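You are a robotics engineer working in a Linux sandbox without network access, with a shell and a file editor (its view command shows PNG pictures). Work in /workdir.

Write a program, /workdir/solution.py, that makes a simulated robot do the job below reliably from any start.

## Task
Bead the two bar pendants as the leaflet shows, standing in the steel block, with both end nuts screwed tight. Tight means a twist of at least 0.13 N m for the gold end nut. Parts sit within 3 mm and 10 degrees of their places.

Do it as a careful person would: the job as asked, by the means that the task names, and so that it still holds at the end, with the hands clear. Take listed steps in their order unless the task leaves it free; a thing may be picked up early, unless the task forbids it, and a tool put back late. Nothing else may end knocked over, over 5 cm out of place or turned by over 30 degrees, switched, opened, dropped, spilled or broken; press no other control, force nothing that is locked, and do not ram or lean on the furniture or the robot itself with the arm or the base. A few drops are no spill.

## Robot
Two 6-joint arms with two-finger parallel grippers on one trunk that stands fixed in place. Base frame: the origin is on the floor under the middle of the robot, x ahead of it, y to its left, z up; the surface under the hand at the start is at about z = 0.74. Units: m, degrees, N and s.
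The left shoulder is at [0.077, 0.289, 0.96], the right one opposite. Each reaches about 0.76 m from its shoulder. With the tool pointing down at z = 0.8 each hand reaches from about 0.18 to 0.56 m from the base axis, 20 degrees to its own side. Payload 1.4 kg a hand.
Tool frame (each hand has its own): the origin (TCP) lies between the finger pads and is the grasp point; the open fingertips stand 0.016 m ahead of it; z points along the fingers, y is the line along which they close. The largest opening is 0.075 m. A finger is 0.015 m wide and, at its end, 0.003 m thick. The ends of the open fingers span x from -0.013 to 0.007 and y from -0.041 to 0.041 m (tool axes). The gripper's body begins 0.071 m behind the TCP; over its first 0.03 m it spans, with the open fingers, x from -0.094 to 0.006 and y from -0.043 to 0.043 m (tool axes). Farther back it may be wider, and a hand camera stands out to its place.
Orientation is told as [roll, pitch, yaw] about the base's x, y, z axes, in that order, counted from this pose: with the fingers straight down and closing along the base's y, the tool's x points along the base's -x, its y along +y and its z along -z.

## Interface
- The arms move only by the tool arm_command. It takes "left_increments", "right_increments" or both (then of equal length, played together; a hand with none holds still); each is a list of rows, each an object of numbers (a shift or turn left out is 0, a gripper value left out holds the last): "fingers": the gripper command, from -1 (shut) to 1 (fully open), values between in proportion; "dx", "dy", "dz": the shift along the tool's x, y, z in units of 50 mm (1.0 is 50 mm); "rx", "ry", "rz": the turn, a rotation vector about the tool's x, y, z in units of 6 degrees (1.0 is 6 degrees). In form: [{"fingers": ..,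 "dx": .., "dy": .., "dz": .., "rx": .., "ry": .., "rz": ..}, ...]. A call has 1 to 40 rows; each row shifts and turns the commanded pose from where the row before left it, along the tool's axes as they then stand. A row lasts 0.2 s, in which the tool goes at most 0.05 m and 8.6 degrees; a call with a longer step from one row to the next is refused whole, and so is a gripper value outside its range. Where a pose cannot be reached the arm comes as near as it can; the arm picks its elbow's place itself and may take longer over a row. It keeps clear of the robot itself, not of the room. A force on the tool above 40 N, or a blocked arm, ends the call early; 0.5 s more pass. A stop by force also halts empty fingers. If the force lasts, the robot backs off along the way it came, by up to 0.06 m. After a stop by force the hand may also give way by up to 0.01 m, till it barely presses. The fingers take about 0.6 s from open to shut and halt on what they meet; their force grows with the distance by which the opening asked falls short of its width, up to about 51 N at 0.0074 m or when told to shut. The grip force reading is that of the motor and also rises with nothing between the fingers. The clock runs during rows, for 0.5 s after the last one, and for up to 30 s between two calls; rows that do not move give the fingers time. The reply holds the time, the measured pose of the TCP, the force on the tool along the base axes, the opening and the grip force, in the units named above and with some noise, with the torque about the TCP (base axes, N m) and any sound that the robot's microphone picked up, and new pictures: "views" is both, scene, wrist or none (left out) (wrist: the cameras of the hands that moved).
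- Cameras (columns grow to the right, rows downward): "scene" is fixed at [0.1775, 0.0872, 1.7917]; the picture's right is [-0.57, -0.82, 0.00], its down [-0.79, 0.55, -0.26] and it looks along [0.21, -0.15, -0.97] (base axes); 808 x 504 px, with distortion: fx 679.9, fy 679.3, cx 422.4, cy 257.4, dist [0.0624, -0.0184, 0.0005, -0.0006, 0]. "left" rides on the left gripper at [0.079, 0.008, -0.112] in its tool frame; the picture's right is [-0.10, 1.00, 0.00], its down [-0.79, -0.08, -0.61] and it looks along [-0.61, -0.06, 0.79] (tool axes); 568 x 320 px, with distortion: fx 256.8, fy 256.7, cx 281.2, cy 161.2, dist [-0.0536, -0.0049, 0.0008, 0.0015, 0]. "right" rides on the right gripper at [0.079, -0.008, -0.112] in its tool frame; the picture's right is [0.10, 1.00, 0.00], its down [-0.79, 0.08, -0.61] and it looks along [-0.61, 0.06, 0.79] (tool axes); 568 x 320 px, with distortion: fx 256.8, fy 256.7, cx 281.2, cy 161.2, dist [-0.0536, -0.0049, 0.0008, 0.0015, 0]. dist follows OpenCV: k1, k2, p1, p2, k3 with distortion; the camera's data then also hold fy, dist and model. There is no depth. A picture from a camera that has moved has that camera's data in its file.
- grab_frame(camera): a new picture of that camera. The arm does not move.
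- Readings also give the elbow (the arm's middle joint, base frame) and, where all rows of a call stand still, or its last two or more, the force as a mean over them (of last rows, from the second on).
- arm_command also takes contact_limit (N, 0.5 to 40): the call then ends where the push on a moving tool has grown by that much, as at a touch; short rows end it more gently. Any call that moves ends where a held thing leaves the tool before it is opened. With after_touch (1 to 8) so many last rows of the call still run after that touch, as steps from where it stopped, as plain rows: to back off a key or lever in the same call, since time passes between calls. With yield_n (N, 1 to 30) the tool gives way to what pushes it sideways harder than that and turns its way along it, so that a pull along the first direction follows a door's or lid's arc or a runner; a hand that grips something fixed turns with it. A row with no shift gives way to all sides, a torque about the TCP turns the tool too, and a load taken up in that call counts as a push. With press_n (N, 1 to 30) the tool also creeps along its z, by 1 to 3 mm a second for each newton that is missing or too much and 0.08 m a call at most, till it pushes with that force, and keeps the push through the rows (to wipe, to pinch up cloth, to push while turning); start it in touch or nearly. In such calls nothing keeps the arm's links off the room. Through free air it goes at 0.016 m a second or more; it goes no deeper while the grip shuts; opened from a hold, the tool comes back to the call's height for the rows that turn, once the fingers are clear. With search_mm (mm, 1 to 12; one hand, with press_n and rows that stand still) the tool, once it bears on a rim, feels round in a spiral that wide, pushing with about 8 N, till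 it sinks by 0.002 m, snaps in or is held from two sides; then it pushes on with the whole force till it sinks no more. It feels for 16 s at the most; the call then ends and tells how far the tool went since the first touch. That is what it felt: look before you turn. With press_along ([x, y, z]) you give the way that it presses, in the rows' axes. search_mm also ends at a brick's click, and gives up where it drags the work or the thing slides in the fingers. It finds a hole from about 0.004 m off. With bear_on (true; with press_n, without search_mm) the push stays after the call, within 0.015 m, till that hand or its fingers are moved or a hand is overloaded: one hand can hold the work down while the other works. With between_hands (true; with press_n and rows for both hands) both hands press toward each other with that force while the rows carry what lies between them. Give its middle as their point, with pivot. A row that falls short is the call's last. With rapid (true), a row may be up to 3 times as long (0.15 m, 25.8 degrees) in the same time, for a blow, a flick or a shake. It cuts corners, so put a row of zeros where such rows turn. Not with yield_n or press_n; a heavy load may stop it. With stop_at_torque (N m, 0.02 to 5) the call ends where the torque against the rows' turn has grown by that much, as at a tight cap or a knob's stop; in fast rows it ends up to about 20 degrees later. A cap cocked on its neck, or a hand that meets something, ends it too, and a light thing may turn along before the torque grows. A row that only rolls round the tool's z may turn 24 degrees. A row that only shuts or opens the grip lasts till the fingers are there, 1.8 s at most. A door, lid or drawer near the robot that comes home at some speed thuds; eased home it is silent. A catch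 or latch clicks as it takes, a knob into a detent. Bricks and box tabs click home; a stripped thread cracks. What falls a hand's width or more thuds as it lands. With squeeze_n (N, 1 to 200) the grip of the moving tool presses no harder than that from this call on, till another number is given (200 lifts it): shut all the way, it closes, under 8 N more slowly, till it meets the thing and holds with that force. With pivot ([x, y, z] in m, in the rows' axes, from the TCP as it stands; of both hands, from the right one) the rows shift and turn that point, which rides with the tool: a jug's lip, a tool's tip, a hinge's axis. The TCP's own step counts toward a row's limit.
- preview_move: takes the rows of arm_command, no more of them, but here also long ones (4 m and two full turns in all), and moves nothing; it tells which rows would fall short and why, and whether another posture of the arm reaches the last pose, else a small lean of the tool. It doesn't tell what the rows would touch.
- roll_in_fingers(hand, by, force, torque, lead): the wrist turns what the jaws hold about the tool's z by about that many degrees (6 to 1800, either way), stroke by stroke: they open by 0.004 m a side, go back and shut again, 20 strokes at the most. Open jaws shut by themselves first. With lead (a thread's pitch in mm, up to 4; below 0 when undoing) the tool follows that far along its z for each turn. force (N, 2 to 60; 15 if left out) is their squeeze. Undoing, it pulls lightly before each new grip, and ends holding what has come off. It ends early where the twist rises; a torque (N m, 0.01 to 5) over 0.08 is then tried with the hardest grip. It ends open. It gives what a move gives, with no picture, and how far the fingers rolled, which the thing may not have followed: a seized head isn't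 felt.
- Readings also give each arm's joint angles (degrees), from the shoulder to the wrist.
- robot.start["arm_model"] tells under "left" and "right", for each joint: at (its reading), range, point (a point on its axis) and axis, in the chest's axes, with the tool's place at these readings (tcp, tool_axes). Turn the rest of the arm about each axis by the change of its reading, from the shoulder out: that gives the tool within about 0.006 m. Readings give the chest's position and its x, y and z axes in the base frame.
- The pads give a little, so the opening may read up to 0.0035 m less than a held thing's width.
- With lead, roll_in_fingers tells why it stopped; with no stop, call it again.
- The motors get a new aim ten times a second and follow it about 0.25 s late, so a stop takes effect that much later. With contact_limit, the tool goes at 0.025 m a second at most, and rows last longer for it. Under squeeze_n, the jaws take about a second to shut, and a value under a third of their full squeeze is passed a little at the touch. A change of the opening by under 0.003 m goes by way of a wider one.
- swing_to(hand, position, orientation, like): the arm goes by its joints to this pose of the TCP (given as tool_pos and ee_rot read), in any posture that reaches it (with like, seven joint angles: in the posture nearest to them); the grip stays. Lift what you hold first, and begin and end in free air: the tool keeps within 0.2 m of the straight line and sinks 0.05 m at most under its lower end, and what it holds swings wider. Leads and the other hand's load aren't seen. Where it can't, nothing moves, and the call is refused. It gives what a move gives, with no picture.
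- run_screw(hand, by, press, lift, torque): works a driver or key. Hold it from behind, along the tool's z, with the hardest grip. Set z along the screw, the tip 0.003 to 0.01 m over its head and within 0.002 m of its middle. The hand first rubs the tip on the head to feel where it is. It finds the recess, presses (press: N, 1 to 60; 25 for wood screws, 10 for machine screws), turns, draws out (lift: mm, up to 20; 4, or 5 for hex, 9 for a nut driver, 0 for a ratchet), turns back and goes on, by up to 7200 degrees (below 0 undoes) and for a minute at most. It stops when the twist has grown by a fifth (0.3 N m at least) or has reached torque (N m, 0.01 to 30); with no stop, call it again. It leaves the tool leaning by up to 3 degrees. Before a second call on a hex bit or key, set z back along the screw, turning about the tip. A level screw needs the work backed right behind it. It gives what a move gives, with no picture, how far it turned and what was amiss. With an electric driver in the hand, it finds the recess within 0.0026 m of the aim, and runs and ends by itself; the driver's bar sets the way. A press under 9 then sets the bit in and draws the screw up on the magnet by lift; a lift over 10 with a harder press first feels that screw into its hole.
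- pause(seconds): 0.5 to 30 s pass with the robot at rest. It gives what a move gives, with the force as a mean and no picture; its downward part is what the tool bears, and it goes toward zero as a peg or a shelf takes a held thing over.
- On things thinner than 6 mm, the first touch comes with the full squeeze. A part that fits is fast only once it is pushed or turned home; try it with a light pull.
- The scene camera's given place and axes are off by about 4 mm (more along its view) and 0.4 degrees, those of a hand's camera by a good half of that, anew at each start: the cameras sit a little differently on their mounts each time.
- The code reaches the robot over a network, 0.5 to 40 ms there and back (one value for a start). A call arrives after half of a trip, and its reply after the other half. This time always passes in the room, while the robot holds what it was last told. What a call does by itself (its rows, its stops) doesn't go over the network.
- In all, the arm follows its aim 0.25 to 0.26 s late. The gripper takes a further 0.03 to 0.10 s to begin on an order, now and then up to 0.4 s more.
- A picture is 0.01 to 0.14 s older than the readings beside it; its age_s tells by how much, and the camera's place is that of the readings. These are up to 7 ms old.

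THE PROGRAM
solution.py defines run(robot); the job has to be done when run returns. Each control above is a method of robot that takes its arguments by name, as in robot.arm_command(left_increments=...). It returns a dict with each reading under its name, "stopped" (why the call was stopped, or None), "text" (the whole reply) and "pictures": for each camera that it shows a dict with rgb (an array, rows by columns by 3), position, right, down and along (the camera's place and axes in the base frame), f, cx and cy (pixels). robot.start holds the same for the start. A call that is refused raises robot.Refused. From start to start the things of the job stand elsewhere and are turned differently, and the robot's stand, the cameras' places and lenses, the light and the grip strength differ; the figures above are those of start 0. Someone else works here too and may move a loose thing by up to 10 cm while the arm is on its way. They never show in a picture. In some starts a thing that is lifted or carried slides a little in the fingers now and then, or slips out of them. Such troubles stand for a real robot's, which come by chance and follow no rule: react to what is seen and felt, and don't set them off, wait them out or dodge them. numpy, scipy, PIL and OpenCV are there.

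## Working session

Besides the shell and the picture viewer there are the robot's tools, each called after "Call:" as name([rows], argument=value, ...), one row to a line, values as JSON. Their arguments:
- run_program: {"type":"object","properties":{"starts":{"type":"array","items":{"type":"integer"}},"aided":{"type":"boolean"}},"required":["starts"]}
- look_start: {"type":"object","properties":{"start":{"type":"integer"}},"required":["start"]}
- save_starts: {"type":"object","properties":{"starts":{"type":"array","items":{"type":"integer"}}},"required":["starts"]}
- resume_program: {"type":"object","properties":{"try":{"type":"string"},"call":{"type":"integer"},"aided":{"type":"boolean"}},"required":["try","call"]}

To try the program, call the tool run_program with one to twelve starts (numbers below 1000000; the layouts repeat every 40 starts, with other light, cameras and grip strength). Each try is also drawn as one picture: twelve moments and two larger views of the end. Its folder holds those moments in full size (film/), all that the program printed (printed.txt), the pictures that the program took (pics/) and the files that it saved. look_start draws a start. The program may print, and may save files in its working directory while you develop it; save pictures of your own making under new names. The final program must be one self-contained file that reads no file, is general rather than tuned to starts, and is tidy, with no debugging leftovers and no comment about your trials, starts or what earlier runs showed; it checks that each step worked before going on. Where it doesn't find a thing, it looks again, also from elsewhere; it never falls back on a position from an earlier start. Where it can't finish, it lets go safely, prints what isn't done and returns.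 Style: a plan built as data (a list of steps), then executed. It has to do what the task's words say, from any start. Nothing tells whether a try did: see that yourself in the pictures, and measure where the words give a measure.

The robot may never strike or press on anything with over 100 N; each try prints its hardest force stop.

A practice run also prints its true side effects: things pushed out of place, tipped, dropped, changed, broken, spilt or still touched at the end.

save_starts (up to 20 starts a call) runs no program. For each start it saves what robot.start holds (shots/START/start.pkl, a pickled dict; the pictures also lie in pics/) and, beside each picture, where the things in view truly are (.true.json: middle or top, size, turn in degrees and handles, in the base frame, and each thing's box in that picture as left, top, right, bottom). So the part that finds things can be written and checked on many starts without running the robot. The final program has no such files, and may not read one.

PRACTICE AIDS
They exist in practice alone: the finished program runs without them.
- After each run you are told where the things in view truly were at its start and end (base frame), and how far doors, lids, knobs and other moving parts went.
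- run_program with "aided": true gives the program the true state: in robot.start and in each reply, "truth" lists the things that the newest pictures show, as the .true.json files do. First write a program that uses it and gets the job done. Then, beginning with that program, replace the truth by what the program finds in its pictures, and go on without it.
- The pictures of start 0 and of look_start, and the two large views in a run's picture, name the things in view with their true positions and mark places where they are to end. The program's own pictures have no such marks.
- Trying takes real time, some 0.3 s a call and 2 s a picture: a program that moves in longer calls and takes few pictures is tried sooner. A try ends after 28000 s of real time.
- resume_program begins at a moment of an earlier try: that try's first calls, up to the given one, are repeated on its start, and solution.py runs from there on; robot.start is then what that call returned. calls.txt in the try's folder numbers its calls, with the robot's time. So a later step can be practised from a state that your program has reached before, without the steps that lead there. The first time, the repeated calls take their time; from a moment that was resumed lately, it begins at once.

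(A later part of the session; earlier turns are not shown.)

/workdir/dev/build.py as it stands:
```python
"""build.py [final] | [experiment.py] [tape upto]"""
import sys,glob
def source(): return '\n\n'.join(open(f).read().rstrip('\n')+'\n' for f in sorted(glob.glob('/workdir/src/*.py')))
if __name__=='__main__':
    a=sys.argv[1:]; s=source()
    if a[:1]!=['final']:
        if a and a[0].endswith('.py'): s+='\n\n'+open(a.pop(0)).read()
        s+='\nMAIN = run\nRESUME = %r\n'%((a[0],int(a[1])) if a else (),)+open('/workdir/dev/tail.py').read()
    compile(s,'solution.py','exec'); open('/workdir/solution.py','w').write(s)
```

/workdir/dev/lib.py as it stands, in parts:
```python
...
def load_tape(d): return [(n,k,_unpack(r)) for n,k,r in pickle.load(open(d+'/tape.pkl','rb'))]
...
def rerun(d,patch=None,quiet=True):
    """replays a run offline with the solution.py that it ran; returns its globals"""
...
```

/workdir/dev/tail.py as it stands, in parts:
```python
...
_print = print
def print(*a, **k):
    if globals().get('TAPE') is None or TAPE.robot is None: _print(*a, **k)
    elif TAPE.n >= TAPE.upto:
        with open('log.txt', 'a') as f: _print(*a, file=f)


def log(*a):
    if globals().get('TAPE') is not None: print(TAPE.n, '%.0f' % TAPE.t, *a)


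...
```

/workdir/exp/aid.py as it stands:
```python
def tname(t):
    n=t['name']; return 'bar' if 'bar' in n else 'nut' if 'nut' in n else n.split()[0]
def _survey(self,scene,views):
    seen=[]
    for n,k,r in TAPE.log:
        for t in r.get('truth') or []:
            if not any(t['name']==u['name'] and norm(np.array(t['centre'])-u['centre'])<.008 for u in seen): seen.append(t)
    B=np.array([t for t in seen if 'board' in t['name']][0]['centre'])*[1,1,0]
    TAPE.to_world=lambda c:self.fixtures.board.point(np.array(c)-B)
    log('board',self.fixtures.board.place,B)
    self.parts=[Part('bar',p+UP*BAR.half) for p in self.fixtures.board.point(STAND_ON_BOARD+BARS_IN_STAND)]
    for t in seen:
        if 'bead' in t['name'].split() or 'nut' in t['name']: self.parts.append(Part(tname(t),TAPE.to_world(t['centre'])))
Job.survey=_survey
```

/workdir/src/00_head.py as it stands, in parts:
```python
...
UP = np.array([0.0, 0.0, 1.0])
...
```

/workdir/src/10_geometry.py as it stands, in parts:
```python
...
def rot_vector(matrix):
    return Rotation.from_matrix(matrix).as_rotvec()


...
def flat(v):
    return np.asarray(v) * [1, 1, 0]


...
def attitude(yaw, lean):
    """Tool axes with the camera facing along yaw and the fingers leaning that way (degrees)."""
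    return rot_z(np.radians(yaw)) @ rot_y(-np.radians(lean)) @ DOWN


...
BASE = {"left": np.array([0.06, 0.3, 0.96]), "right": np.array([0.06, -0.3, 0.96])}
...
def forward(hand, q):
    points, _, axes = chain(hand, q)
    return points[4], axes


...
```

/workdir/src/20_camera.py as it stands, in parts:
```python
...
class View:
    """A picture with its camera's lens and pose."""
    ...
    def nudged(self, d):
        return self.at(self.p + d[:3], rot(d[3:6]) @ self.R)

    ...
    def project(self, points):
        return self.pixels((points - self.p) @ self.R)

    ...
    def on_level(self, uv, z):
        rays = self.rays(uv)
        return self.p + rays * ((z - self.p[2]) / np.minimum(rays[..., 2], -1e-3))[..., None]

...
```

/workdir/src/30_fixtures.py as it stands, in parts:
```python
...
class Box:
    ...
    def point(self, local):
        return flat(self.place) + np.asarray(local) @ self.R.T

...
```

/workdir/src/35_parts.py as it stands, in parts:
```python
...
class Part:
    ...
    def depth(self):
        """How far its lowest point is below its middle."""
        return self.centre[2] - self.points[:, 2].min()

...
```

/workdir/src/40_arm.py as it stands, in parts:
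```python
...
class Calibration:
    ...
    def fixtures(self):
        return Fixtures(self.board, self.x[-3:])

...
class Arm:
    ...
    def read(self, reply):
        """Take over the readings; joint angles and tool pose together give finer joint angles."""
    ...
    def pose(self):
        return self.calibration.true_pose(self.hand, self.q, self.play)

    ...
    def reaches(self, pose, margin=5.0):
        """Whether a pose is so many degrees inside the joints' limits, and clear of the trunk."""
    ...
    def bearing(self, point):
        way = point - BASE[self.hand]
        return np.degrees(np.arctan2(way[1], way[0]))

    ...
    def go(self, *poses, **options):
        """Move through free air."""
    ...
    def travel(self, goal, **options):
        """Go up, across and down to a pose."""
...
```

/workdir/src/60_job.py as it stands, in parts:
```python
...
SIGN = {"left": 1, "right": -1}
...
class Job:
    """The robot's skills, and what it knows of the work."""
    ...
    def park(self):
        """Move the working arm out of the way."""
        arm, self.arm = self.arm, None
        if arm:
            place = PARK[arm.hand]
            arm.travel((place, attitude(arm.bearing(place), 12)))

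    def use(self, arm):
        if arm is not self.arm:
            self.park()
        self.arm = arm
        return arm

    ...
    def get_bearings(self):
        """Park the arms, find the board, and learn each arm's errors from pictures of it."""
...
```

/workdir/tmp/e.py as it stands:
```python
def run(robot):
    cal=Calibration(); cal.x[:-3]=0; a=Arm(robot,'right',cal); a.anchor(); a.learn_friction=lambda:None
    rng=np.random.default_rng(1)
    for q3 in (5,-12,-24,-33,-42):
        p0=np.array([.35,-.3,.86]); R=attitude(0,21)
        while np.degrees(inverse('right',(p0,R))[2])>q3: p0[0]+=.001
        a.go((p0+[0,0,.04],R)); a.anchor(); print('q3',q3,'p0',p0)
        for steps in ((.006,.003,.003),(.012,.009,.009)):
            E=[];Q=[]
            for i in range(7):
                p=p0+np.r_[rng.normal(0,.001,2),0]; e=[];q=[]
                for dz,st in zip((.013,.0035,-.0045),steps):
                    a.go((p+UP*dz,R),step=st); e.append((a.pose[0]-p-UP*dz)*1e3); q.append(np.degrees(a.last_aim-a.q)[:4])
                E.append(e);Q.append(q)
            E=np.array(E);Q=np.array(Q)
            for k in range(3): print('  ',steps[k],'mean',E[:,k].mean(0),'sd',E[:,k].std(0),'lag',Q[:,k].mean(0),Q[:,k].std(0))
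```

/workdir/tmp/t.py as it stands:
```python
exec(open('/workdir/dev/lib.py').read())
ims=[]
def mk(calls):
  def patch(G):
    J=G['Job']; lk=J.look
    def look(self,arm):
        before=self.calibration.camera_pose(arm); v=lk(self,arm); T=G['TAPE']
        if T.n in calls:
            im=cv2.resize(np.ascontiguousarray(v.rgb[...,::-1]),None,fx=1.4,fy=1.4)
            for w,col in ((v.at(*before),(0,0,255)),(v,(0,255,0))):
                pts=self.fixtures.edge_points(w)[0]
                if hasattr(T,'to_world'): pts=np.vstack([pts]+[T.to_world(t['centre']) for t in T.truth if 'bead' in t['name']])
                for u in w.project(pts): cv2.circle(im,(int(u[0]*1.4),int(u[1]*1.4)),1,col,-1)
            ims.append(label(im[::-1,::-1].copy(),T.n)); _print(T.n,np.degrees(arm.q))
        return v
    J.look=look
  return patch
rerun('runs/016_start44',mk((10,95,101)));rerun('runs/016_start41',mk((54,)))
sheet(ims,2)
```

View /workdir/tmp/a.png

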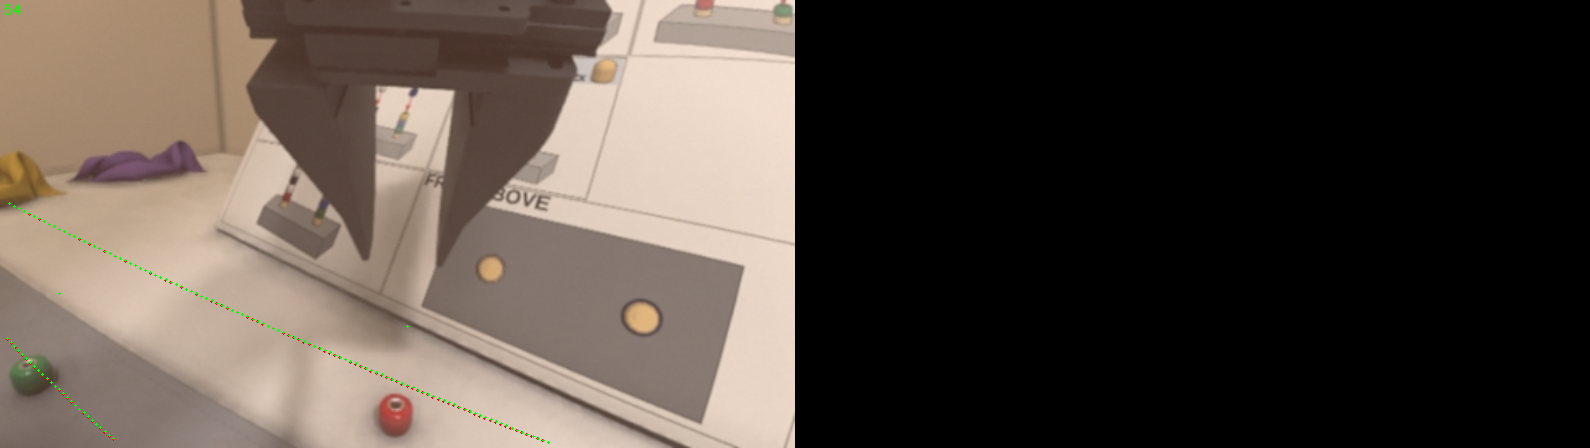

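```bash
cd /workdir && sed -i "s/hasattr(T,'to_world')/'to_world' in T.__dict__/" tmp/t.py && python3 tmp/t.py && cat > tmp/t2.py <<'E'
exec(open('/workdir/dev/lib.py').read())
T=load_tape('runs/016_start41')
for i in (53,54):
    n,k,r=T[i]; _print(n,len(k.get('right_increments',[])),r['text'][:900])
    for h,p in r['pictures'].items(): _print(h,p['position'],p['along'],p.get('age_s'))
E
python3 tmp/t2.py
```

```text
10 [-16.86  23.53   6.79 -20.72  12.88 -61.8 ]
95 [  7.68  26.78  29.38 -74.88  -2.59  -3.44]
101 [  6.45  32.1   29.88 -78.63  -1.12  -2.08]
54 [ 20.9   77.21 -65.1  -38.01  -0.5   -0.61]
  end: Trouble('the red was not where it had been seen')
arm_command 7 t: 109.3
left_tool_pos: [0.232, 0.4162, 0.9691]
left_ee_rot: [0.9, -10.0, 34.1]
left_force: [-0.1, 0.0, 0.5]
left_moment: [-0.01, -0.01, 0.02]
left_opening: 0.0746
left_grip_force: 0.1
left_joint angles: [-33.4, -13.8, 0.0, 118.2, 65.6, 91.1, 0.7]
left_elbow: [0.0257, 0.2764, 1.2186]
right_tool_pos: [0.4851, -0.0917, 0.8632]
right_ee_rot: [-1.6, -18.2, 2.1]
right_force: [0.4, 0.7, -0.9]
right_moment: [-0.02, -0.04, -0.03]
right_opening: 0.025
right_grip_force: 0.0
right_joint angles: [27.2, 42.5, 0.0, 72.3, 49.2, 99.1, 24.0]
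right_elbow: [0.236, -0.2094, 1.1538]
right joints allow a turn about the tool's z of: [90.0, -140.0]
chest position: [-0.0, 0.0, 0.96]
chest axes: [[1.0, 0.0, 0.0], [0.0, 1.0, 0.0], [0.0, 0.0, 1.0]]
right [ 0.37 -0.1   0.94] [ 0.82  0.07 -0.56] 0.045
arm_command 13 t: 113.0
left_tool_pos: [0.232, 0.4162, 0.9691]
left_ee_rot: [0.9, -10.0, 34.1]
left_force: [-0.5, -1.0, 0.2]
left_moment: [0.01, 0.02, -0.03]
left_opening: 0.0746
left_grip_force: 0.0
left_joint angles: [-33.4, -13.8, 0.0, 118.2, 65.6, 91.1, 0.7]
left_elbow: [0.0257, 0.2764, 1.2186]
right_tool_pos: [0.6162, -0.0887, 0.7903]
right_ee_rot: [-0.2, -25.9, 20.2]
right_force: [2.4, 0.8, 0.2]
right_moment: [-0.02, 0.0, 0.03]
right_opening: 0.0269
right_grip_force: 0.1
right_joint angles: [20.9, 77.2, 0.0, 24.9, 52.0, 90.5, 0.6]
right_elbow: [0.3182, -0.2036, 1.0171]
right joints allow a turn about the tool's z of: [120.0, -120.0]
chest position: [-0.0, 0.0, 0.96]
chest axes: [[1.0, 0.0, 0.0], [0.0, 1.0, 0.0], [0.0, 0.0, 1.0]]
right [ 0.51 -0.14  0.86] [ 0.82  0.36 -0.45] 0.035
```

View /workdir/tmp/a.png

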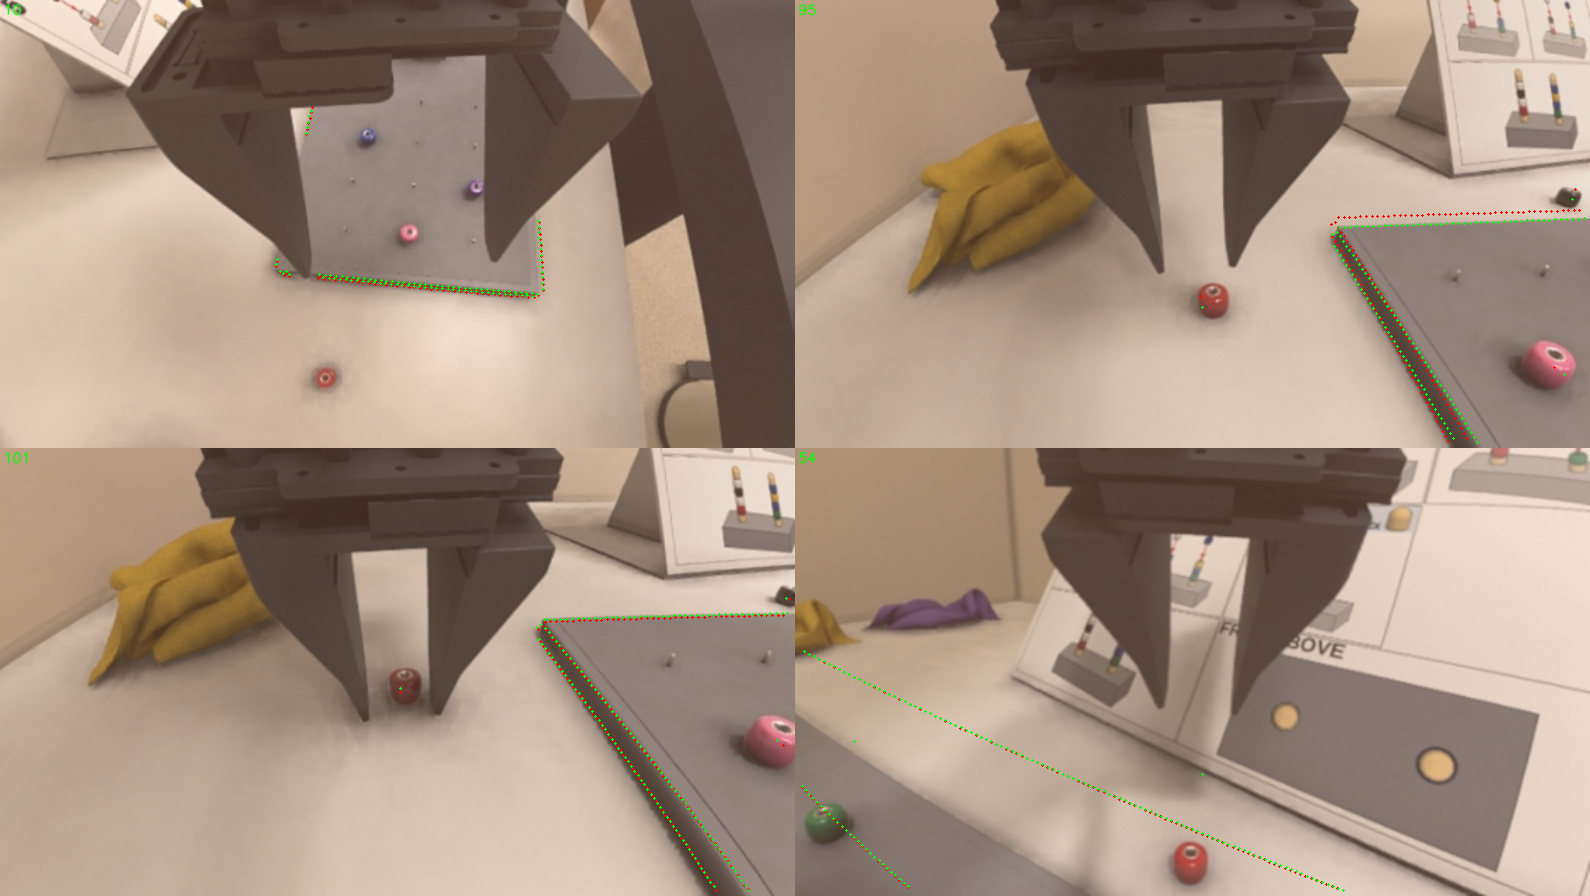

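```bash
cd /workdir && cat > tmp/t.py <<'E'
exec(open('/workdir/dev/lib.py').read())
def patch(G):
    J=G['Job']; lk=J.look; S={}
    def look(self,arm):
        C=self.calibration; b=arm.pose; v=lk(self,arm); T=G['TAPE']; S['job']=self
        p,R=forward(arm.hand,arm.q); e=C.x[C.index[arm.hand]]
        if T.n<=17 or T.n in (22,29,54,95,101,104,107): _print(T.n,arm.hand[0],'q',np.degrees(arm.q).round(),'dp',(arm.pose[0]-p)*1e3,'upd',(arm.pose[0]-b[0])*1e3,'drot',np.degrees(rot_vector(arm.pose[1]@R.T)),'off',np.degrees(e[:6]),'sag',np.degrees(e[6:10]),'root',e[28:31]*1e3)
        return v
    J.look=look
np.set_printoptions(precision=1,linewidth=250)
rerun('runs/016_start41',patch);rerun('runs/016_start44',patch)
E
python3 tmp/t.py
```

```text
6 l q [-36.  21.  -2. -36.   3.  11.] dp [-6.55  0.63 -3.56] upd [-2.28 -2.92  8.93] drot [-1.8  -0.88  1.72] off [ 0.68 -1.52  0.35 -1.89 -0.54  0.82] sag [0.06 0.17 0.14 0.15] root [-9.31 -1.26 -4.85]
7 l q [-45.  39. -20. -38.  14.  31.] dp [-8.51  1.64 -1.15] upd [-3.56  1.08  1.98] drot [-1.78 -0.77  1.83] off [-0.06  0.94 -0.73 -0.84 -0.8   1.15] sag [-0.11  0.14  0.23 -0.18] root [-7.87  3.96 -6.91]
8 l q [-38.  51. -43.  -8.   4. -24.] dp [-7.4  -4.27 -5.84] upd [-1.04 -3.46 -3.63] drot [-2.72 -1.2   1.54] off [ 0.08  0.88  0.11 -1.55 -0.69  0.9 ] sag [-0.05  0.05  0.26 -0.05] root [-12.12   3.06  -2.03]
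9 l q [-27.  47. -35.  -8.   8. -39.] dp [-6.7  -2.53 -7.11] upd [0.23 1.45 1.63] drot [-2.64 -1.24  1.83] off [ 0.26  1.26  0.03 -1.56 -0.77  0.84] sag [-0.07  0.05  0.2   0.08] root [-12.92   2.02  -0.96]
10 l q [-14.  45. -31.  -7.  15. -64.] dp [-6.97 -1.45 -2.49] upd [-0.95  0.78  7.34] drot [-2.23 -1.01  2.73] off [ 0.63  1.03 -0.71 -0.98 -0.98  0.72] sag [-0.1   0.12  0.38  0.67] root [-13.57  -2.02  -0.32]
12 r q [ 22.  10.  12. -39.   1.   3.] dp [-11.65   5.4    5.4 ] upd [-6.62  8.17 15.38] drot [ 1.66 -3.29  0.54] off [ 0.6  -2.93  0.52 -2.05  0.34 -0.04] sag [0.   0.18 0.13 0.15] root [-10.59   0.9   -4.82]
13 r q [ 33.  26.   3. -48. -10. -22.] dp [-10.88   6.55   4.16] upd [ 0.67 -0.73 -5.43] drot [ 1.74 -2.57  0.26] off [ 0.13 -3.62 -0.38 -1.97  0.06  0.11] sag [ 0.28  0.13  0.11 -0.01] root [-15.74   2.02  -2.97]
14 r q [ 28.  49. -38.  -8.  -6.  35.] dp [-10.23   7.04  -1.06] upd [0.39 0.97 1.08] drot [ 2.06 -2.32  0.12] off [-0.03 -2.88 -0.85 -2.1   0.64  0.11] sag [0.21 0.19 0.24 0.11] root [-16.81   1.54  -2.41]
15 r q [ 19.  47. -31.  -8. -15.  70.] dp [-10.38   4.82  -1.47] upd [-0.43 -0.74 -0.54] drot [ 2.35 -2.84  0.14] off [-0.24 -2.41 -0.42 -3.01  1.23  0.21] sag [0.18 0.23 0.17 0.18] root [-17.55   0.13   0.1 ]
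16 r q [  1.  45. -27. -12. -16.  78.] dp [-10.25   0.67  -0.59] upd [-0.89 -1.63 -0.31] drot [ 1.36 -3.43  0.24] off [-0.54 -1.51 -1.13 -3.19  1.12  0.52] sag [0.14 0.25 0.17 0.13] root [-21.61   1.91   1.54]
17 r q [ 10.  45.  -7. -55.  -0.  -0.] dp [-9.33 -0.47  5.79] upd [-0.72 -1.16  1.97] drot [ 1.05 -3.62  0.29] off [-0.71 -0.11 -0.55 -4.15  1.28  0.62] sag [0.09 0.21 0.09 0.11] root [-23.84   2.17   5.63]
22 r q [ 10.  46.  -8. -55.  -0.  -0.] dp [-9.95  0.27  5.06] upd [0.6  0.23 0.58] drot [ 0.95 -3.53  0.38] off [-0.64 -0.46 -0.46 -3.86  1.25  0.63] sag [0.09 0.17 0.08 0.21] root [-23.58   2.07   4.1 ]
54 r q [ 21.  77. -65. -38.  -1.  -1.] dp [-11.24   1.13   4.18] upd [-0.09 -0.07 -0.29] drot [ 1.18 -3.04  0.69] off [-0.74  0.17 -0.52 -3.4   1.38  0.72] sag [0.06 0.06 0.25 0.13] root [-24.86   2.64   1.14]
  end: Trouble('the red was not where it had been seen')
6 l q [-48.   6.  16. -38.   6.  22.] dp [-6.12 -9.72  3.52] upd [ -2.54 -14.    12.77] drot [-1.71 -2.62  0.36] off [-0.38 -1.69 -0.47 -1.92  0.73  0.4 ] sag [0.07 0.12 0.14 0.15] root [-9.88 -4.49 -3.1 ]
7 l q [-55.  26.   2. -43.  16.  42.] dp [ -9.01 -14.77   4.5 ] upd [-2.47 -3.47 -0.04] drot [-1.57 -2.62  0.82] off [-1.31  0.25 -2.07 -0.53  1.26  1.13] sag [ 0.04  0.06  0.15 -0.27] root [-7.53 -2.31 -2.95]
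8 l q [-45.  47. -34.  -8.   4. -28.] dp [ -5.51 -13.91   1.55] upd [ 1.28 -0.8   0.59] drot [-1.05 -2.25  0.31] off [-1.37 -0.78 -1.2  -0.56  1.72  1.21] sag [ 0.1   0.07  0.03 -0.18] root [-5.24 -6.96 -2.06]
9 l q [-37.  35.  -9. -14.  11. -52.] dp [ -3.37 -14.63  -1.55] upd [-1.94  0.01 -3.88] drot [-1.05 -2.16 -0.36] off [-1.33 -0.84  0.27 -1.16  1.88  1.09] sag [ 0.11 -0.07  0.12 -0.24] root [-5.86 -6.52 -2.19]
10 l q [-17.  24.   7. -21.  13. -62.] dp [ -0.94 -11.45  -2.18] upd [-0.65  0.9   0.2 ] drot [-0.21 -2.04 -0.27] off [-1.18 -0.72  0.16 -1.29  2.02  0.95] sag [ 0.09 -0.06  0.12 -0.29] root [-7.55 -7.01 -1.93]
12 r q [ 30.  -9.  33. -39.  -1.  -5.] dp [-11.11  -2.09   4.51] upd [-7.11  0.37 10.34] drot [ 0.42 -3.24  4.15] off [ 2.28 -3.27  0.44 -1.06 -0.7   1.26] sag [0.05 0.17 0.14 0.15] root [-5.63 -7.73 -2.19]
13 r q [ 43.  10.  24. -52. -13. -34.] dp [-12.57  -1.71   7.77] upd [ 2.39 -1.62 -0.71] drot [ 0.36 -1.57  4.09] off [ 1.44 -6.25  0.85 -0.6   0.15  1.8 ] sag [0.26 0.2  0.14 0.39] root [-2.97 -4.82 -5.91]
14 r q [ 38.  41. -19. -11. -10.  46.] dp [-3.7   5.96  0.95] upd [ 6.28  3.36 -6.34] drot [0.71 0.67 3.37] off [ 0.57 -6.6   1.63 -2.44 -0.02  2.48] sag [0.4  0.37 0.17 1.12] root [-4.44  5.95  4.64]
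15 r q [ 22.  24.   8. -24. -14.  63.] dp [-4.32  4.89  4.67] upd [ 0.63 -1.46 -0.27] drot [0.14 0.06 3.72] off [ 0.47 -6.1   1.64 -2.67 -0.31  2.58] sag [0.37 0.31 0.23 0.75] root [-6.43  6.07  5.81]
16 r q [ -2.  20.  13. -29. -14.  77.] dp [-6.92  1.99  3.13] upd [-2.59 -3.19 -4.4 ] drot [-1.31 -1.64  3.7 ] off [-0.91 -4.79 -1.   -1.11 -0.28  3.81] sag [ 0.26  0.28 -0.4   0.53] root [-21.56   9.18  -9.21]
17 r q [ 11.  26.  27. -70.   1.  -3.] dp [-9.1  -6.08  5.69] upd [-2.38 -0.97 -1.18] drot [-0.65 -2.9   4.  ] off [-1.12 -3.07 -1.22 -1.36 -0.34  3.93] sag [ 0.19  0.24 -0.91  0.33] root [-24.9   10.15  -8.58]
95 l q [  8.  27.  29. -75.  -3.  -3.] dp [ -0.56 -11.36  -1.02] upd [3.62 1.19 1.52] drot [ 0.67 -4.1   0.44] off [ 0.06 -1.24 -3.19 -0.73  1.   -0.21] sag [ 0.14  0.44 -1.49 -1.04] root [-18.   -14.23 -13.65]
101 l q [  6.  32.  30. -79.  -1.  -2.] dp [-7.29 -8.64  3.7 ] upd [-2.51  0.2  -0.21] drot [ 0.85 -4.39  0.65] off [ 0.63 -0.23 -1.28 -3.72  0.51 -0.6 ] sag [ 0.07  0.48 -1.46 -1.18] root [-21.47 -14.75  -2.7 ]
104 l q [  6.  34.  27. -77.  -1.  -1.] dp [-8.68 -9.68  3.79] upd [-1.17 -0.49 -0.38] drot [ 0.86 -4.27  0.54] off [ 0.64 -0.27 -0.99 -3.86  0.49 -0.6 ] sag [ 0.07  0.45 -1.46 -1.2 ] root [-21.33 -14.97  -2.09]
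107 l q [-43.  35.  -5. -46.  -2.  -3.] dp [ -9.62 -12.58   3.19] upd [-3.14  1.35 -1.69] drot [-1.12 -3.23  0.83] off [ 0.49 -0.41 -1.28 -3.26  0.51 -0.41] sag [ 0.07  0.41 -0.86 -1.2 ] root [-21.52 -13.85  -4.46]
```

```bash
cd /workdir && cat > tmp/t.py <<'E'
exec(open('/workdir/dev/lib.py').read())
np.set_printoptions(precision=3)
def patch(G):
    J=G['Job']; lk=J.look
    def look(self,arm):
        v=lk(self,arm); T=G['TAPE']
        if T.n==54:
            raw=View(arm.reply['pictures']['right']); _print(v.p,v.R[:,2],raw.p,raw.R[:,2],arm.mount[0],arm.mount[1][:,2],self.fixtures.board.place)
            for t in T.truth: _print(t['name'],t['centre'],raw.project(np.array(t['centre'])),v.project(T.to_world(t['centre'])))
        return v
    J.look=look
rerun('runs/016_start41',patch)
E
python3 tmp/t.py; ls runs/016_start41 runs/016_start41/film; tail -3 runs/016_start41/calls.txt | cut -c1-300
```

```text
[ 0.49 -0.14  0.85] [ 0.84  0.38 -0.4 ] [ 0.51 -0.14  0.86] [ 0.82  0.36 -0.45] [ 0.08 -0.01 -0.11] [-0.61  0.06  0.79] [ 0.47 -0.05  0.  ]
gold pendant bar [0.485, -0.015, 0.802] [624.45  51.86] [628.56  73.48]
red bead [0.618, -0.09, 0.746] [281.5   90.09] [276.93  87.14]
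white bead [0.395, -0.113, 0.756] [579.39 -47.14] [579.39 -47.14]
black bead [0.315, 0.095, 0.746] [579.39 -47.14] [579.39 -47.14]
white bead [0.507, 0.14, 0.756] [634.41 125.71] [633.12 126.96]
gold pendant bar [0.485, -0.085, 0.802] [579.39 -47.14] [579.39 -47.14]
green bead [0.548, 0.046, 0.756] [532.37 110.15] [525.43 110.34]
blue bead [0.54, 0.336, 0.746] [633.71 181.18] [627.72 177.49]
yellow bead [0.393, 0.002, 0.756] [579.39 -47.14] [579.39 -47.14]
blue bead [0.32, 0.158, 0.746] [579.39 -47.14] [579.39 -47.14]
gold end nut [0.557, -0.146, 0.758] [207.71 -43.92] [200.07 -40.65]
gold end nut [0.558, -0.32, 0.758] [ -9.2 -44. ] [ -9.2 -44. ]
leaflet [0.785, -0.06, 0.873] [231.14 303.26] [228.26 290.65]
steel beading block [0.485, -0.05, 0.763] [576.   -54.38] [575.9  -54.88]
grey beading board [0.475, -0.05, 0.752] [579.39 -47.14] [579.39 -47.14]
purple bead [0.42, 0.172, 0.756] [622.31  42.54] [624.99  54.4 ]
  end: Trouble('the red was not where it had been seen')
runs/016_start41:
calls.txt
film
film.png
log.txt
pics
printed.txt
solution.py
tape.pkl

runs/016_start41/film:
00_0s.png
01_7s.png
02_19s.png
03_30s.png
04_44s.png
05_56s.png
06_67s.png
07_78s.png
08_90s.png
09_95s.png
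10_106s.png
11_113s.png
52 107.3 s arm_command
53 109.3 s arm_command
54 113.0 s arm_command
```

```bash
cd /workdir && ls runs/016_start41/pics | tail -4; python3 -c "
import cv2,numpy as np
a=cv2.imread('runs/016_start41/film/11_113s.png');print(a.shape);cv2.imwrite('tmp/a.png',a)"; tail -12 runs/016_start41/printed.txt | cut -c1-400
```

```text
070_right.json
070_right.png
071_right.json
071_right.png
(400, 640, 3)
in pick
    part.centre = self.sighted(self.look(arm), part, 0.004)
                  ~~~~~~~~~~~~^^^^^^^^^^^^^^^^^^^^^^^^^^^^^
  File "solution.py", line 1257, in sighted
    raise Trouble(f"the {part.name} was not where it had been seen")
<run_path>.Trouble: the red was not where it had been seen

calls 54 pictures 24
```

View /workdir/tmp/a.png

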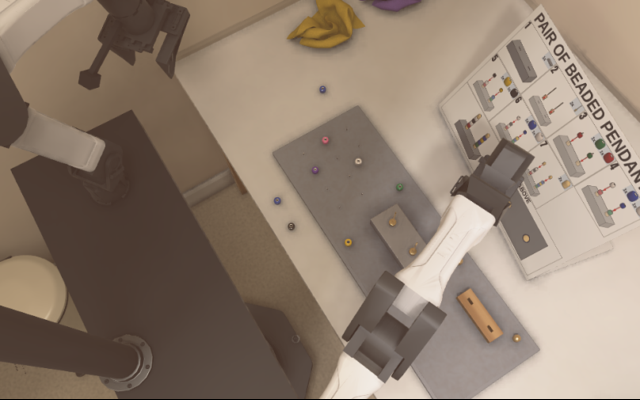

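```bash
cd /workdir && ls runs/016_start41/pics | grep png | tr '\n' ' '; cat runs/016_start41/pics/071_right.json | tr -d ' \n' | cut -c1-600; echo; cat > tmp/t2.py <<'E'
exec(open('/workdir/dev/lib.py').read())
T=load_tape('runs/016_start41')
n,k,r=T[54]
for row in k['right_increments']: _print({a:round(b,2) for a,b in row.items()})
_print(r['text'][-700:])
for f in ('070','071'):
    a=cv2.imread('runs/016_start41/pics/%s_right.png'%f); _print(abs(a[...,::-1].astype(int)-r['pictures']['right']['rgb']).mean())
E
python3 tmp/t2.py
```

```text
000_left.png 000_right.png 000_scene.png 006_scene.png 007_left.png 009_left.png 010_left.png 012_left.png 013_left.png 016_right.png 017_right.png 019_right.png 020_right.png 022_right.png 023_right.png 027_right.png 030_right.png 031_right.png 041_right.png 045_right.png 051_right.png 053_right.png 057_right.png 059_right.png 061_right.png 070_right.png 071_right.png {"position":[0.5053,-0.1374,0.8563],"right":[-0.4251,0.9039,-0.0475],"down":[0.3865,0.2286,0.8935],"along":[0.8185,0.3615,-0.4466],"f":256.8,"cx":281.2,"cy":161.2,"fy":256.7,"dist":[-0.0536,-0.0049,0.0008,0.0015,0],"model":"radial","age_s":0.035}

{'dx': 0.04, 'dy': -0.02, 'dz': 0.08, 'rx': 0.07, 'ry': 0.02, 'rz': 0.02, 'fingers': -0.28}
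{'dx': -0.1, 'dy': -0.0, 'dz': -0.28, 'rx': -0.02, 'ry': -0.05, 'rz': -0.0}
{'dx': -0.15, 'dy': -0.05, 'dz': -0.4, 'rx': -0.0, 'ry': 0.01, 'rz': -0.0}
{'dx': -0.3, 'dy': -0.09, 'dz': 0.44, 'rx': -0.24, 'ry': 0.12, 'rz': -0.73}
{'dx': -0.43, 'dy': -0.13, 'dz': 0.16, 'rx': -0.32, 'ry': -0.2, 'rz': -0.7}
{'dx': -0.42, 'dy': -0.17, 'dz': 0.16, 'rx': -0.34, 'ry': -0.2, 'rz': -0.72}
{'dx': -0.4, 'dy': -0.21, 'dz': 0.16, 'rx': -0.36, 'ry': -0.2, 'rz': -0.73}
{'dx': 0.08, 'dy': 0.12, 'dz': 0.6, 'rx': 0.05, 'ry': -0.02, 'rz': 0.01}
{'dx': 0.02, 'dy': 0.0, 'dz': 0.51, 'rx': 0.01, 'ry': -0.09, 'rz': 0.0}
{'dx': 0.12, 'dy': 0.0, 'dz': 0.71, 'rx': 0.02, 'ry': -0.09, 'rz': 0.0}
{'dx': -0.11, 'dy': 0.01, 'dz': 0.42, 'rx': 0.01, 'ry': -0.27, 'rz': 0.0}
{'dx': -0.04, 'dy': 0.0, 'dz': -0.01, 'rx': 0.0, 'ry': -0.14, 'rz': 0.0}
{'dx': 0.0}
2, 0.4162, 0.9691]
left_ee_rot: [0.9, -10.0, 34.1]
left_force: [-0.5, -1.0, 0.2]
left_moment: [0.01, 0.02, -0.03]
left_opening: 0.0746
left_grip_force: 0.0
left_joint angles: [-33.4, -13.8, 0.0, 118.2, 65.6, 91.1, 0.7]
left_elbow: [0.0257, 0.2764, 1.2186]
right_tool_pos: [0.6162, -0.0887, 0.7903]
right_ee_rot: [-0.2, -25.9, 20.2]
right_force: [2.4, 0.8, 0.2]
right_moment: [-0.02, 0.0, 0.03]
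right_opening: 0.0269
right_grip_force: 0.1
right_joint angles: [20.9, 77.2, 0.0, 24.9, 52.0, 90.5, 0.6]
right_elbow: [0.3182, -0.2036, 1.0171]
right joints allow a turn about the tool's z of: [120.0, -120.0]
chest position: [-0.0, 0.0, 0.96]
chest axes: [[1.0, 0.0, 0.0], [0.0, 1.0, 0.0], [0.0, 0.0, 1.0]]
32.334859154929575
0.0
```

```bash
cd /workdir && cat > tmp/t2.py <<'E'
exec(open('/workdir/dev/lib.py').read())
from scipy.optimize import least_squares
np.set_printoptions(precision=3)
T=load_tape('runs/016_start41'); v=View(T[54][2]['pictures']['right'])
def px(x,y): return np.array([567-x/1.4,319-y/1.4])
red,green=np.array([.618,-.09,.746]),np.array([.548,.046,.756])
def f(d):
    w=v.nudged(d); e=w.on_level(np.array([px(2,266),px(275,446)]),.75)
    return np.r_[w.project(red)-px(395,414),w.project(green)-px(31,374),(e[:,0]-.585)*1e3,(w.depth(red)-.146)*300,(w.depth(green)-.0148*257/28*.97)*100]
s=least_squares(f,np.zeros(6)); _print(s.x[:3]*1e3,np.degrees(s.x[3:]),s.fun)
_print([t for t in T[54][2]['truth'] if 'leaf' in t['name']]); _print([t for t in T[0][2]['truth'] if 'leaf' in t['name']])
cv2.imwrite('tmp/a.png',np.hstack([T[53][2]['pictures']['right']['rgb'][::-1,::-1,::-1],v.rgb[::-1,::-1,::-1]]))
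E
python3 tmp/t2.py
```

```text
[11.243 -5.504  2.7  ] [ 6.25  -8.895  2.567] [ 0.651 -0.832  0.438 -0.902 -0.443 -3.064 -1.539  0.605]
[{'name': 'leaflet', 'centre': [0.785, -0.06, 0.873], 'size': [0.42, 0.193, 0.265], 'yaw': -102.0, 'tilt': 0, 'foot_top_z': [0.74, 1.005]}]
[]
```

View /workdir/tmp/a.png

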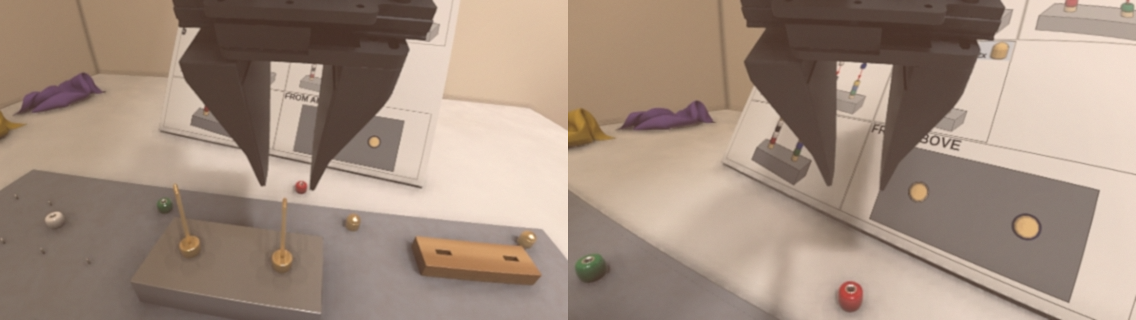

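```bash
cd /workdir && cat > exp/e12.py <<'E'
def run(robot):
    job=Job(robot); job.get_bearings(); B=job.fixtures.board
    for hand in ('right','left'):
        arm=job.use(job.arms[hand]); s=SIGN[hand]
        def pose(bear,r,z,lean,turn=0):
            b=np.radians(bear); return flat(BASE[hand])+r*np.array([np.cos(b),np.sin(b),0])+z*UP, attitude(bear+turn,lean)
        b0=arm.bearing(B.point([-.03,0,0]))
        first=True
        def visit(p):
            nonlocal first
            if not arm.reaches(p,1): return
            if first: arm.travel(p,opening=.075,look=True)
            else: arm.go(p,look=True)
            first=False; log(hand,np.degrees(arm.q))
        for r in (.3,.35,.4,.45,.49,.52,.54,.555,.565,.572): visit(pose(b0-s*8,r,.895,21))
        for r in (.5,.45,.4,.35,.3): visit(pose(b0,r,.96,30))
        for lean in (15,0,-15,-28): visit(pose(b0,.33,.92,lean))
        for turn in (-60,-30,30,60): visit(pose(b0+turn*-.3,.38,.9,10,turn))
        for bear in (0,15): visit(pose(s*bear,.36,.9,10,-s*75))
    job.park()
E
cat exp/aid.py exp/e12.py > tmp/e.py; python3 dev/build.py tmp/e.py; python3 -c "
import pickle;L=pickle.load(open('dev/layouts.pkl','rb'))
for k,v in L.items(): print(k,[t['centre'][:2] for t in v if 'board' in t['name']][0],end='; ')"
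```

```text
Traceback (most recent call last):
  File "<string>", line 3, in <module>
    for k,v in L.items(): print(k,[t['centre'][:2] for t in v if 'board' in t['name']][0],end='; ')
               ^^^^^^^
AttributeError: 'list' object has no attribute 'items'
```

```bash
cd /workdir && python3 -c "
import pickle;L=pickle.load(open('dev/layouts.pkl','rb'))
print(type(L[0]))
for k,v in enumerate(L):
    v=list(v.values()) if isinstance(v,dict) else v
    print(k,[t['centre'][:2] for t in v if 'board' in t['name']][0],end='; ')"
```

```text
<class 'list'>
0 [0.475, 0.0]; 1 [0.475, -0.05]; 2 [0.375, 0.0]; 3 [0.475, 0.05]; 4 [0.375, -0.05]; 5 [0.425, -0.1]; 6 [0.475, -0.1]; 7 [0.375, -0.1]; 8 [0.475, -0.05]; 9 [0.375, -0.1]; 10 [0.475, -0.1]; 11 [0.425, -0.1]; 12 [0.425, 0.05]; 13 [0.475, -0.15]; 14 [0.375, 0.0]; 15 [0.475, -0.05]; 16 [0.325, -0.1]; 17 [0.425, -0.05]; 18 [0.475, -0.05]; 19 [0.475, -0.1]; 20 [0.375, 0.05]; 21 [0.425, 0.0]; 22 [0.325, -0.1]; 23 [0.425, -0.15]; 24 [0.375, 0.0]; 25 [0.425, 0.0]; 26 [0.425, 0.0]; 27 [0.375, -0.1]; 28 [0.475, 0.0]; 29 [0.425, -0.15]; 30 [0.375, -0.05]; 31 [0.425, 0.05]; 32 [0.475, -0.1]; 33 [0.375, 0.0]; 34 [0.375, 0.0]; 35 [0.375, 0.05]; 36 [0.425, 0.0]; 37 [0.375, -0.1]; 38 [0.375, -0.05]; 39 [0.375, 0.05]; 
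```

Call:
run_program(starts=[41,43,59], aided=true)

```text
start 41: the program ran to its end; ended at 126 s after 56 calls; force stops 0; side effects: none; picture: runs/020_start41/film.png
truly, at the start (base frame, m): gold pendant bar middle [0.525, -0.22, 0.79], turned -90.0 degrees; red bead middle [0.618, -0.09, 0.746], turned -127.0 degrees; white bead middle [0.395, -0.113, 0.756], turned -168.0 degrees; black bead middle [0.315, 0.095, 0.746], turned -108.0 degrees; white bead middle [0.507, 0.14, 0.756], turned 167.0 degrees; gold pendant bar middle [0.525, -0.28, 0.79], turned -90.0 degrees; green bead middle [0.548, 0.046, 0.756], turned -146.0 degrees; blue bead middle [0.54, 0.336, 0.746], turned 81.0 degrees; yellow bead middle [0.393, 0.002, 0.756], turned -8.0 degrees; blue bead middle [0.32, 0.158, 0.746], turned 32.0 degrees; gold end nut middle [0.557, -0.146, 0.758], turned 104.0 degrees; gold end nut middle [0.558, -0.32, 0.758], turned 8.0 degrees; purple bead middle [0.42, 0.172, 0.756], turned -90.0 degrees; steel beading block middle [0.485, -0.05, 0.763], turned -90.0 degrees; grey beading board middle [0.475, -0.05, 0.752], turned -90.0 degrees
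truly, at the end (base frame, m): gold pendant bar middle [0.525, -0.22, 0.79], turned -90.0 degrees; red bead middle [0.618, -0.09, 0.746], turned -127.0 degrees; white bead middle [0.395, -0.113, 0.756], turned -168.0 degrees; black bead middle [0.315, 0.095, 0.746], turned -108.0 degrees; white bead middle [0.507, 0.14, 0.756], turned 167.0 degrees; gold pendant bar middle [0.525, -0.28, 0.79], turned -90.0 degrees; green bead middle [0.548, 0.046, 0.756], turned -146.0 degrees; blue bead middle [0.54, 0.336, 0.746], turned 81.0 degrees; yellow bead middle [0.393, 0.002, 0.756], turned -8.0 degrees; blue bead middle [0.32, 0.158, 0.746], turned 32.0 degrees; gold end nut middle [0.557, -0.146, 0.758], turned 104.0 degrees; gold end nut middle [0.558, -0.32, 0.758], turned 8.0 degrees; purple bead middle [0.42, 0.172, 0.756], turned -90.0 degrees; pink bead middle [0.475, 0.22, 0.756], turned -90.0 degrees
calls 56 pictures 49

start 43: the program ran to its end; ended at 128 s after 59 calls; force stops 0; side effects: none; picture: runs/020_start43/film.png
truly, at the start (base frame, m): gold pendant bar middle [0.525, -0.12, 0.79], turned -90.0 degrees; red bead middle [0.325, 0.016, 0.746], turned 69.0 degrees; white bead middle [0.448, 0.448, 0.746], turned -58.0 degrees; black bead middle [0.569, 0.014, 0.756], turned 153.0 degrees; white bead middle [0.336, 0.25, 0.746], turned 113.0 degrees; gold pendant bar middle [0.525, -0.18, 0.79], turned -90.0 degrees; green bead middle [0.411, -0.014, 0.756], turned 93.0 degrees; blue bead middle [0.416, 0.405, 0.746], turned 15.0 degrees; yellow bead middle [0.619, -0.03, 0.746], turned -158.0 degrees; blue bead middle [0.563, 0.398, 0.746], turned -120.0 degrees; gold end nut middle [0.522, -0.084, 0.758],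 turned -79.0 degrees; gold end nut middle [0.568, -0.243, 0.758], turned 119.0 degrees; purple bead middle [0.42, 0.272, 0.756], turned -90.0 degrees; pink bead middle [0.475, 0.32, 0.756], turned -90.0 degrees; steel beading block middle [0.485, 0.05, 0.763], turned -90.0 degrees; grey beading board middle [0.475, 0.05, 0.752], turned -90.0 degrees
truly, at the end (base frame, m): gold pendant bar middle [0.525, -0.12, 0.79], turned -90.0 degrees; red bead middle [0.325, 0.016, 0.746], turned 69.0 degrees; white bead middle [0.448, 0.448, 0.746], turned -58.0 degrees; black bead middle [0.569, 0.014, 0.756], turned 153.0 degrees; white bead middle [0.336, 0.25, 0.746], turned 113.0 degrees; gold pendant bar middle [0.525, -0.18, 0.79], turned -90.0 degrees; green bead middle [0.411, -0.014, 0.756], turned 93.0 degrees; blue bead middle [0.416, 0.405, 0.746], turned 15.0 degrees; yellow bead middle [0.619, -0.03, 0.746], turned -158.0 degrees; blue bead middle [0.563, 0.398, 0.746], turned -120.0 degrees; gold end nut middle [0.522, -0.084, 0.758], turned -79.0 degrees; gold end nut middle [0.568, -0.243, 0.758], turned 119.0 degrees; purple bead middle [0.42, 0.272, 0.756], turned -90.0 degrees; pink bead middle [0.475, 0.32, 0.756], turned -90.0 degrees
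calls 59 pictures 52

start 59: the program ran to its end; ended at 131 s after 60 calls; force stops 0; side effects: none; picture: runs/020_start59/film.png
truly, at the start (base frame, m): gold pendant bar middle [0.525, -0.27, 0.79], turned -90.0 degrees; red bead middle [0.379, 0.051, 0.756], turned 177.0 degrees; white bead middle [0.522, 0.078, 0.756], turned -117.0 degrees; black bead middle [0.554, 0.012, 0.756], turned 132.0 degrees; white bead middle [0.645, -0.106, 0.746], turned 101.0 degrees; gold pendant bar middle [0.525, -0.33, 0.79], turned -90.0 degrees; green bead middle [0.461, 0.246, 0.746], turned 142.0 degrees; blue bead middle [0.336, -0.204, 0.746], turned -76.0 degrees; yellow bead middle [0.411, -0.031, 0.756], turned -47.0 degrees; blue bead middle [0.549, -0.062, 0.756], turned 123.0 degrees; gold end nut middle [0.557, -0.189, 0.758], turned 71.0 degrees; gold end nut middle [0.566, -0.366, 0.758], turned 179.0 degrees; purple bead middle [0.42, 0.122, 0.756], turned -90.0 degrees; pink bead middle [0.475, 0.17, 0.756], turned -90.0 degrees; steel beading block middle [0.485, -0.1, 0.763], turned -90.0 degrees; grey beading board middle [0.475, -0.1, 0.752], turned -90.0 degrees
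truly, at the end (base frame, m): gold pendant bar middle [0.525, -0.27, 0.79], turned -90.0 degrees; red bead middle [0.379, 0.051, 0.756], turned 177.0 degrees; white bead middle [0.522, 0.078, 0.756], turned -117.0 degrees; black bead middle [0.554, 0.012, 0.756], turned 132.0 degrees; white bead middle [0.645, -0.106, 0.746], turned 101.0 degrees; gold pendant bar middle [0.525, -0.33, 0.79], turned -90.0 degrees; green bead middle [0.461, 0.246, 0.746], turned 142.0 degrees; blue bead middle [0.336, -0.204, 0.746], turned -76.0 degrees; yellow bead middle [0.411, -0.031, 0.756], turned -47.0 degrees; blue bead middle [0.549, -0.062, 0.756], turned 123.0 degrees; gold end nut middle [0.557, -0.189, 0.758], turned 71.0 degrees; gold end nut middle [0.566, -0.366, 0.758], turned 179.0 degrees; pink bead middle [0.475, 0.17, 0.756], turned -90.0 degrees; purple bead middle [0.42, 0.122, 0.756], turned -90.0 degrees
calls 60 pictures 53
```

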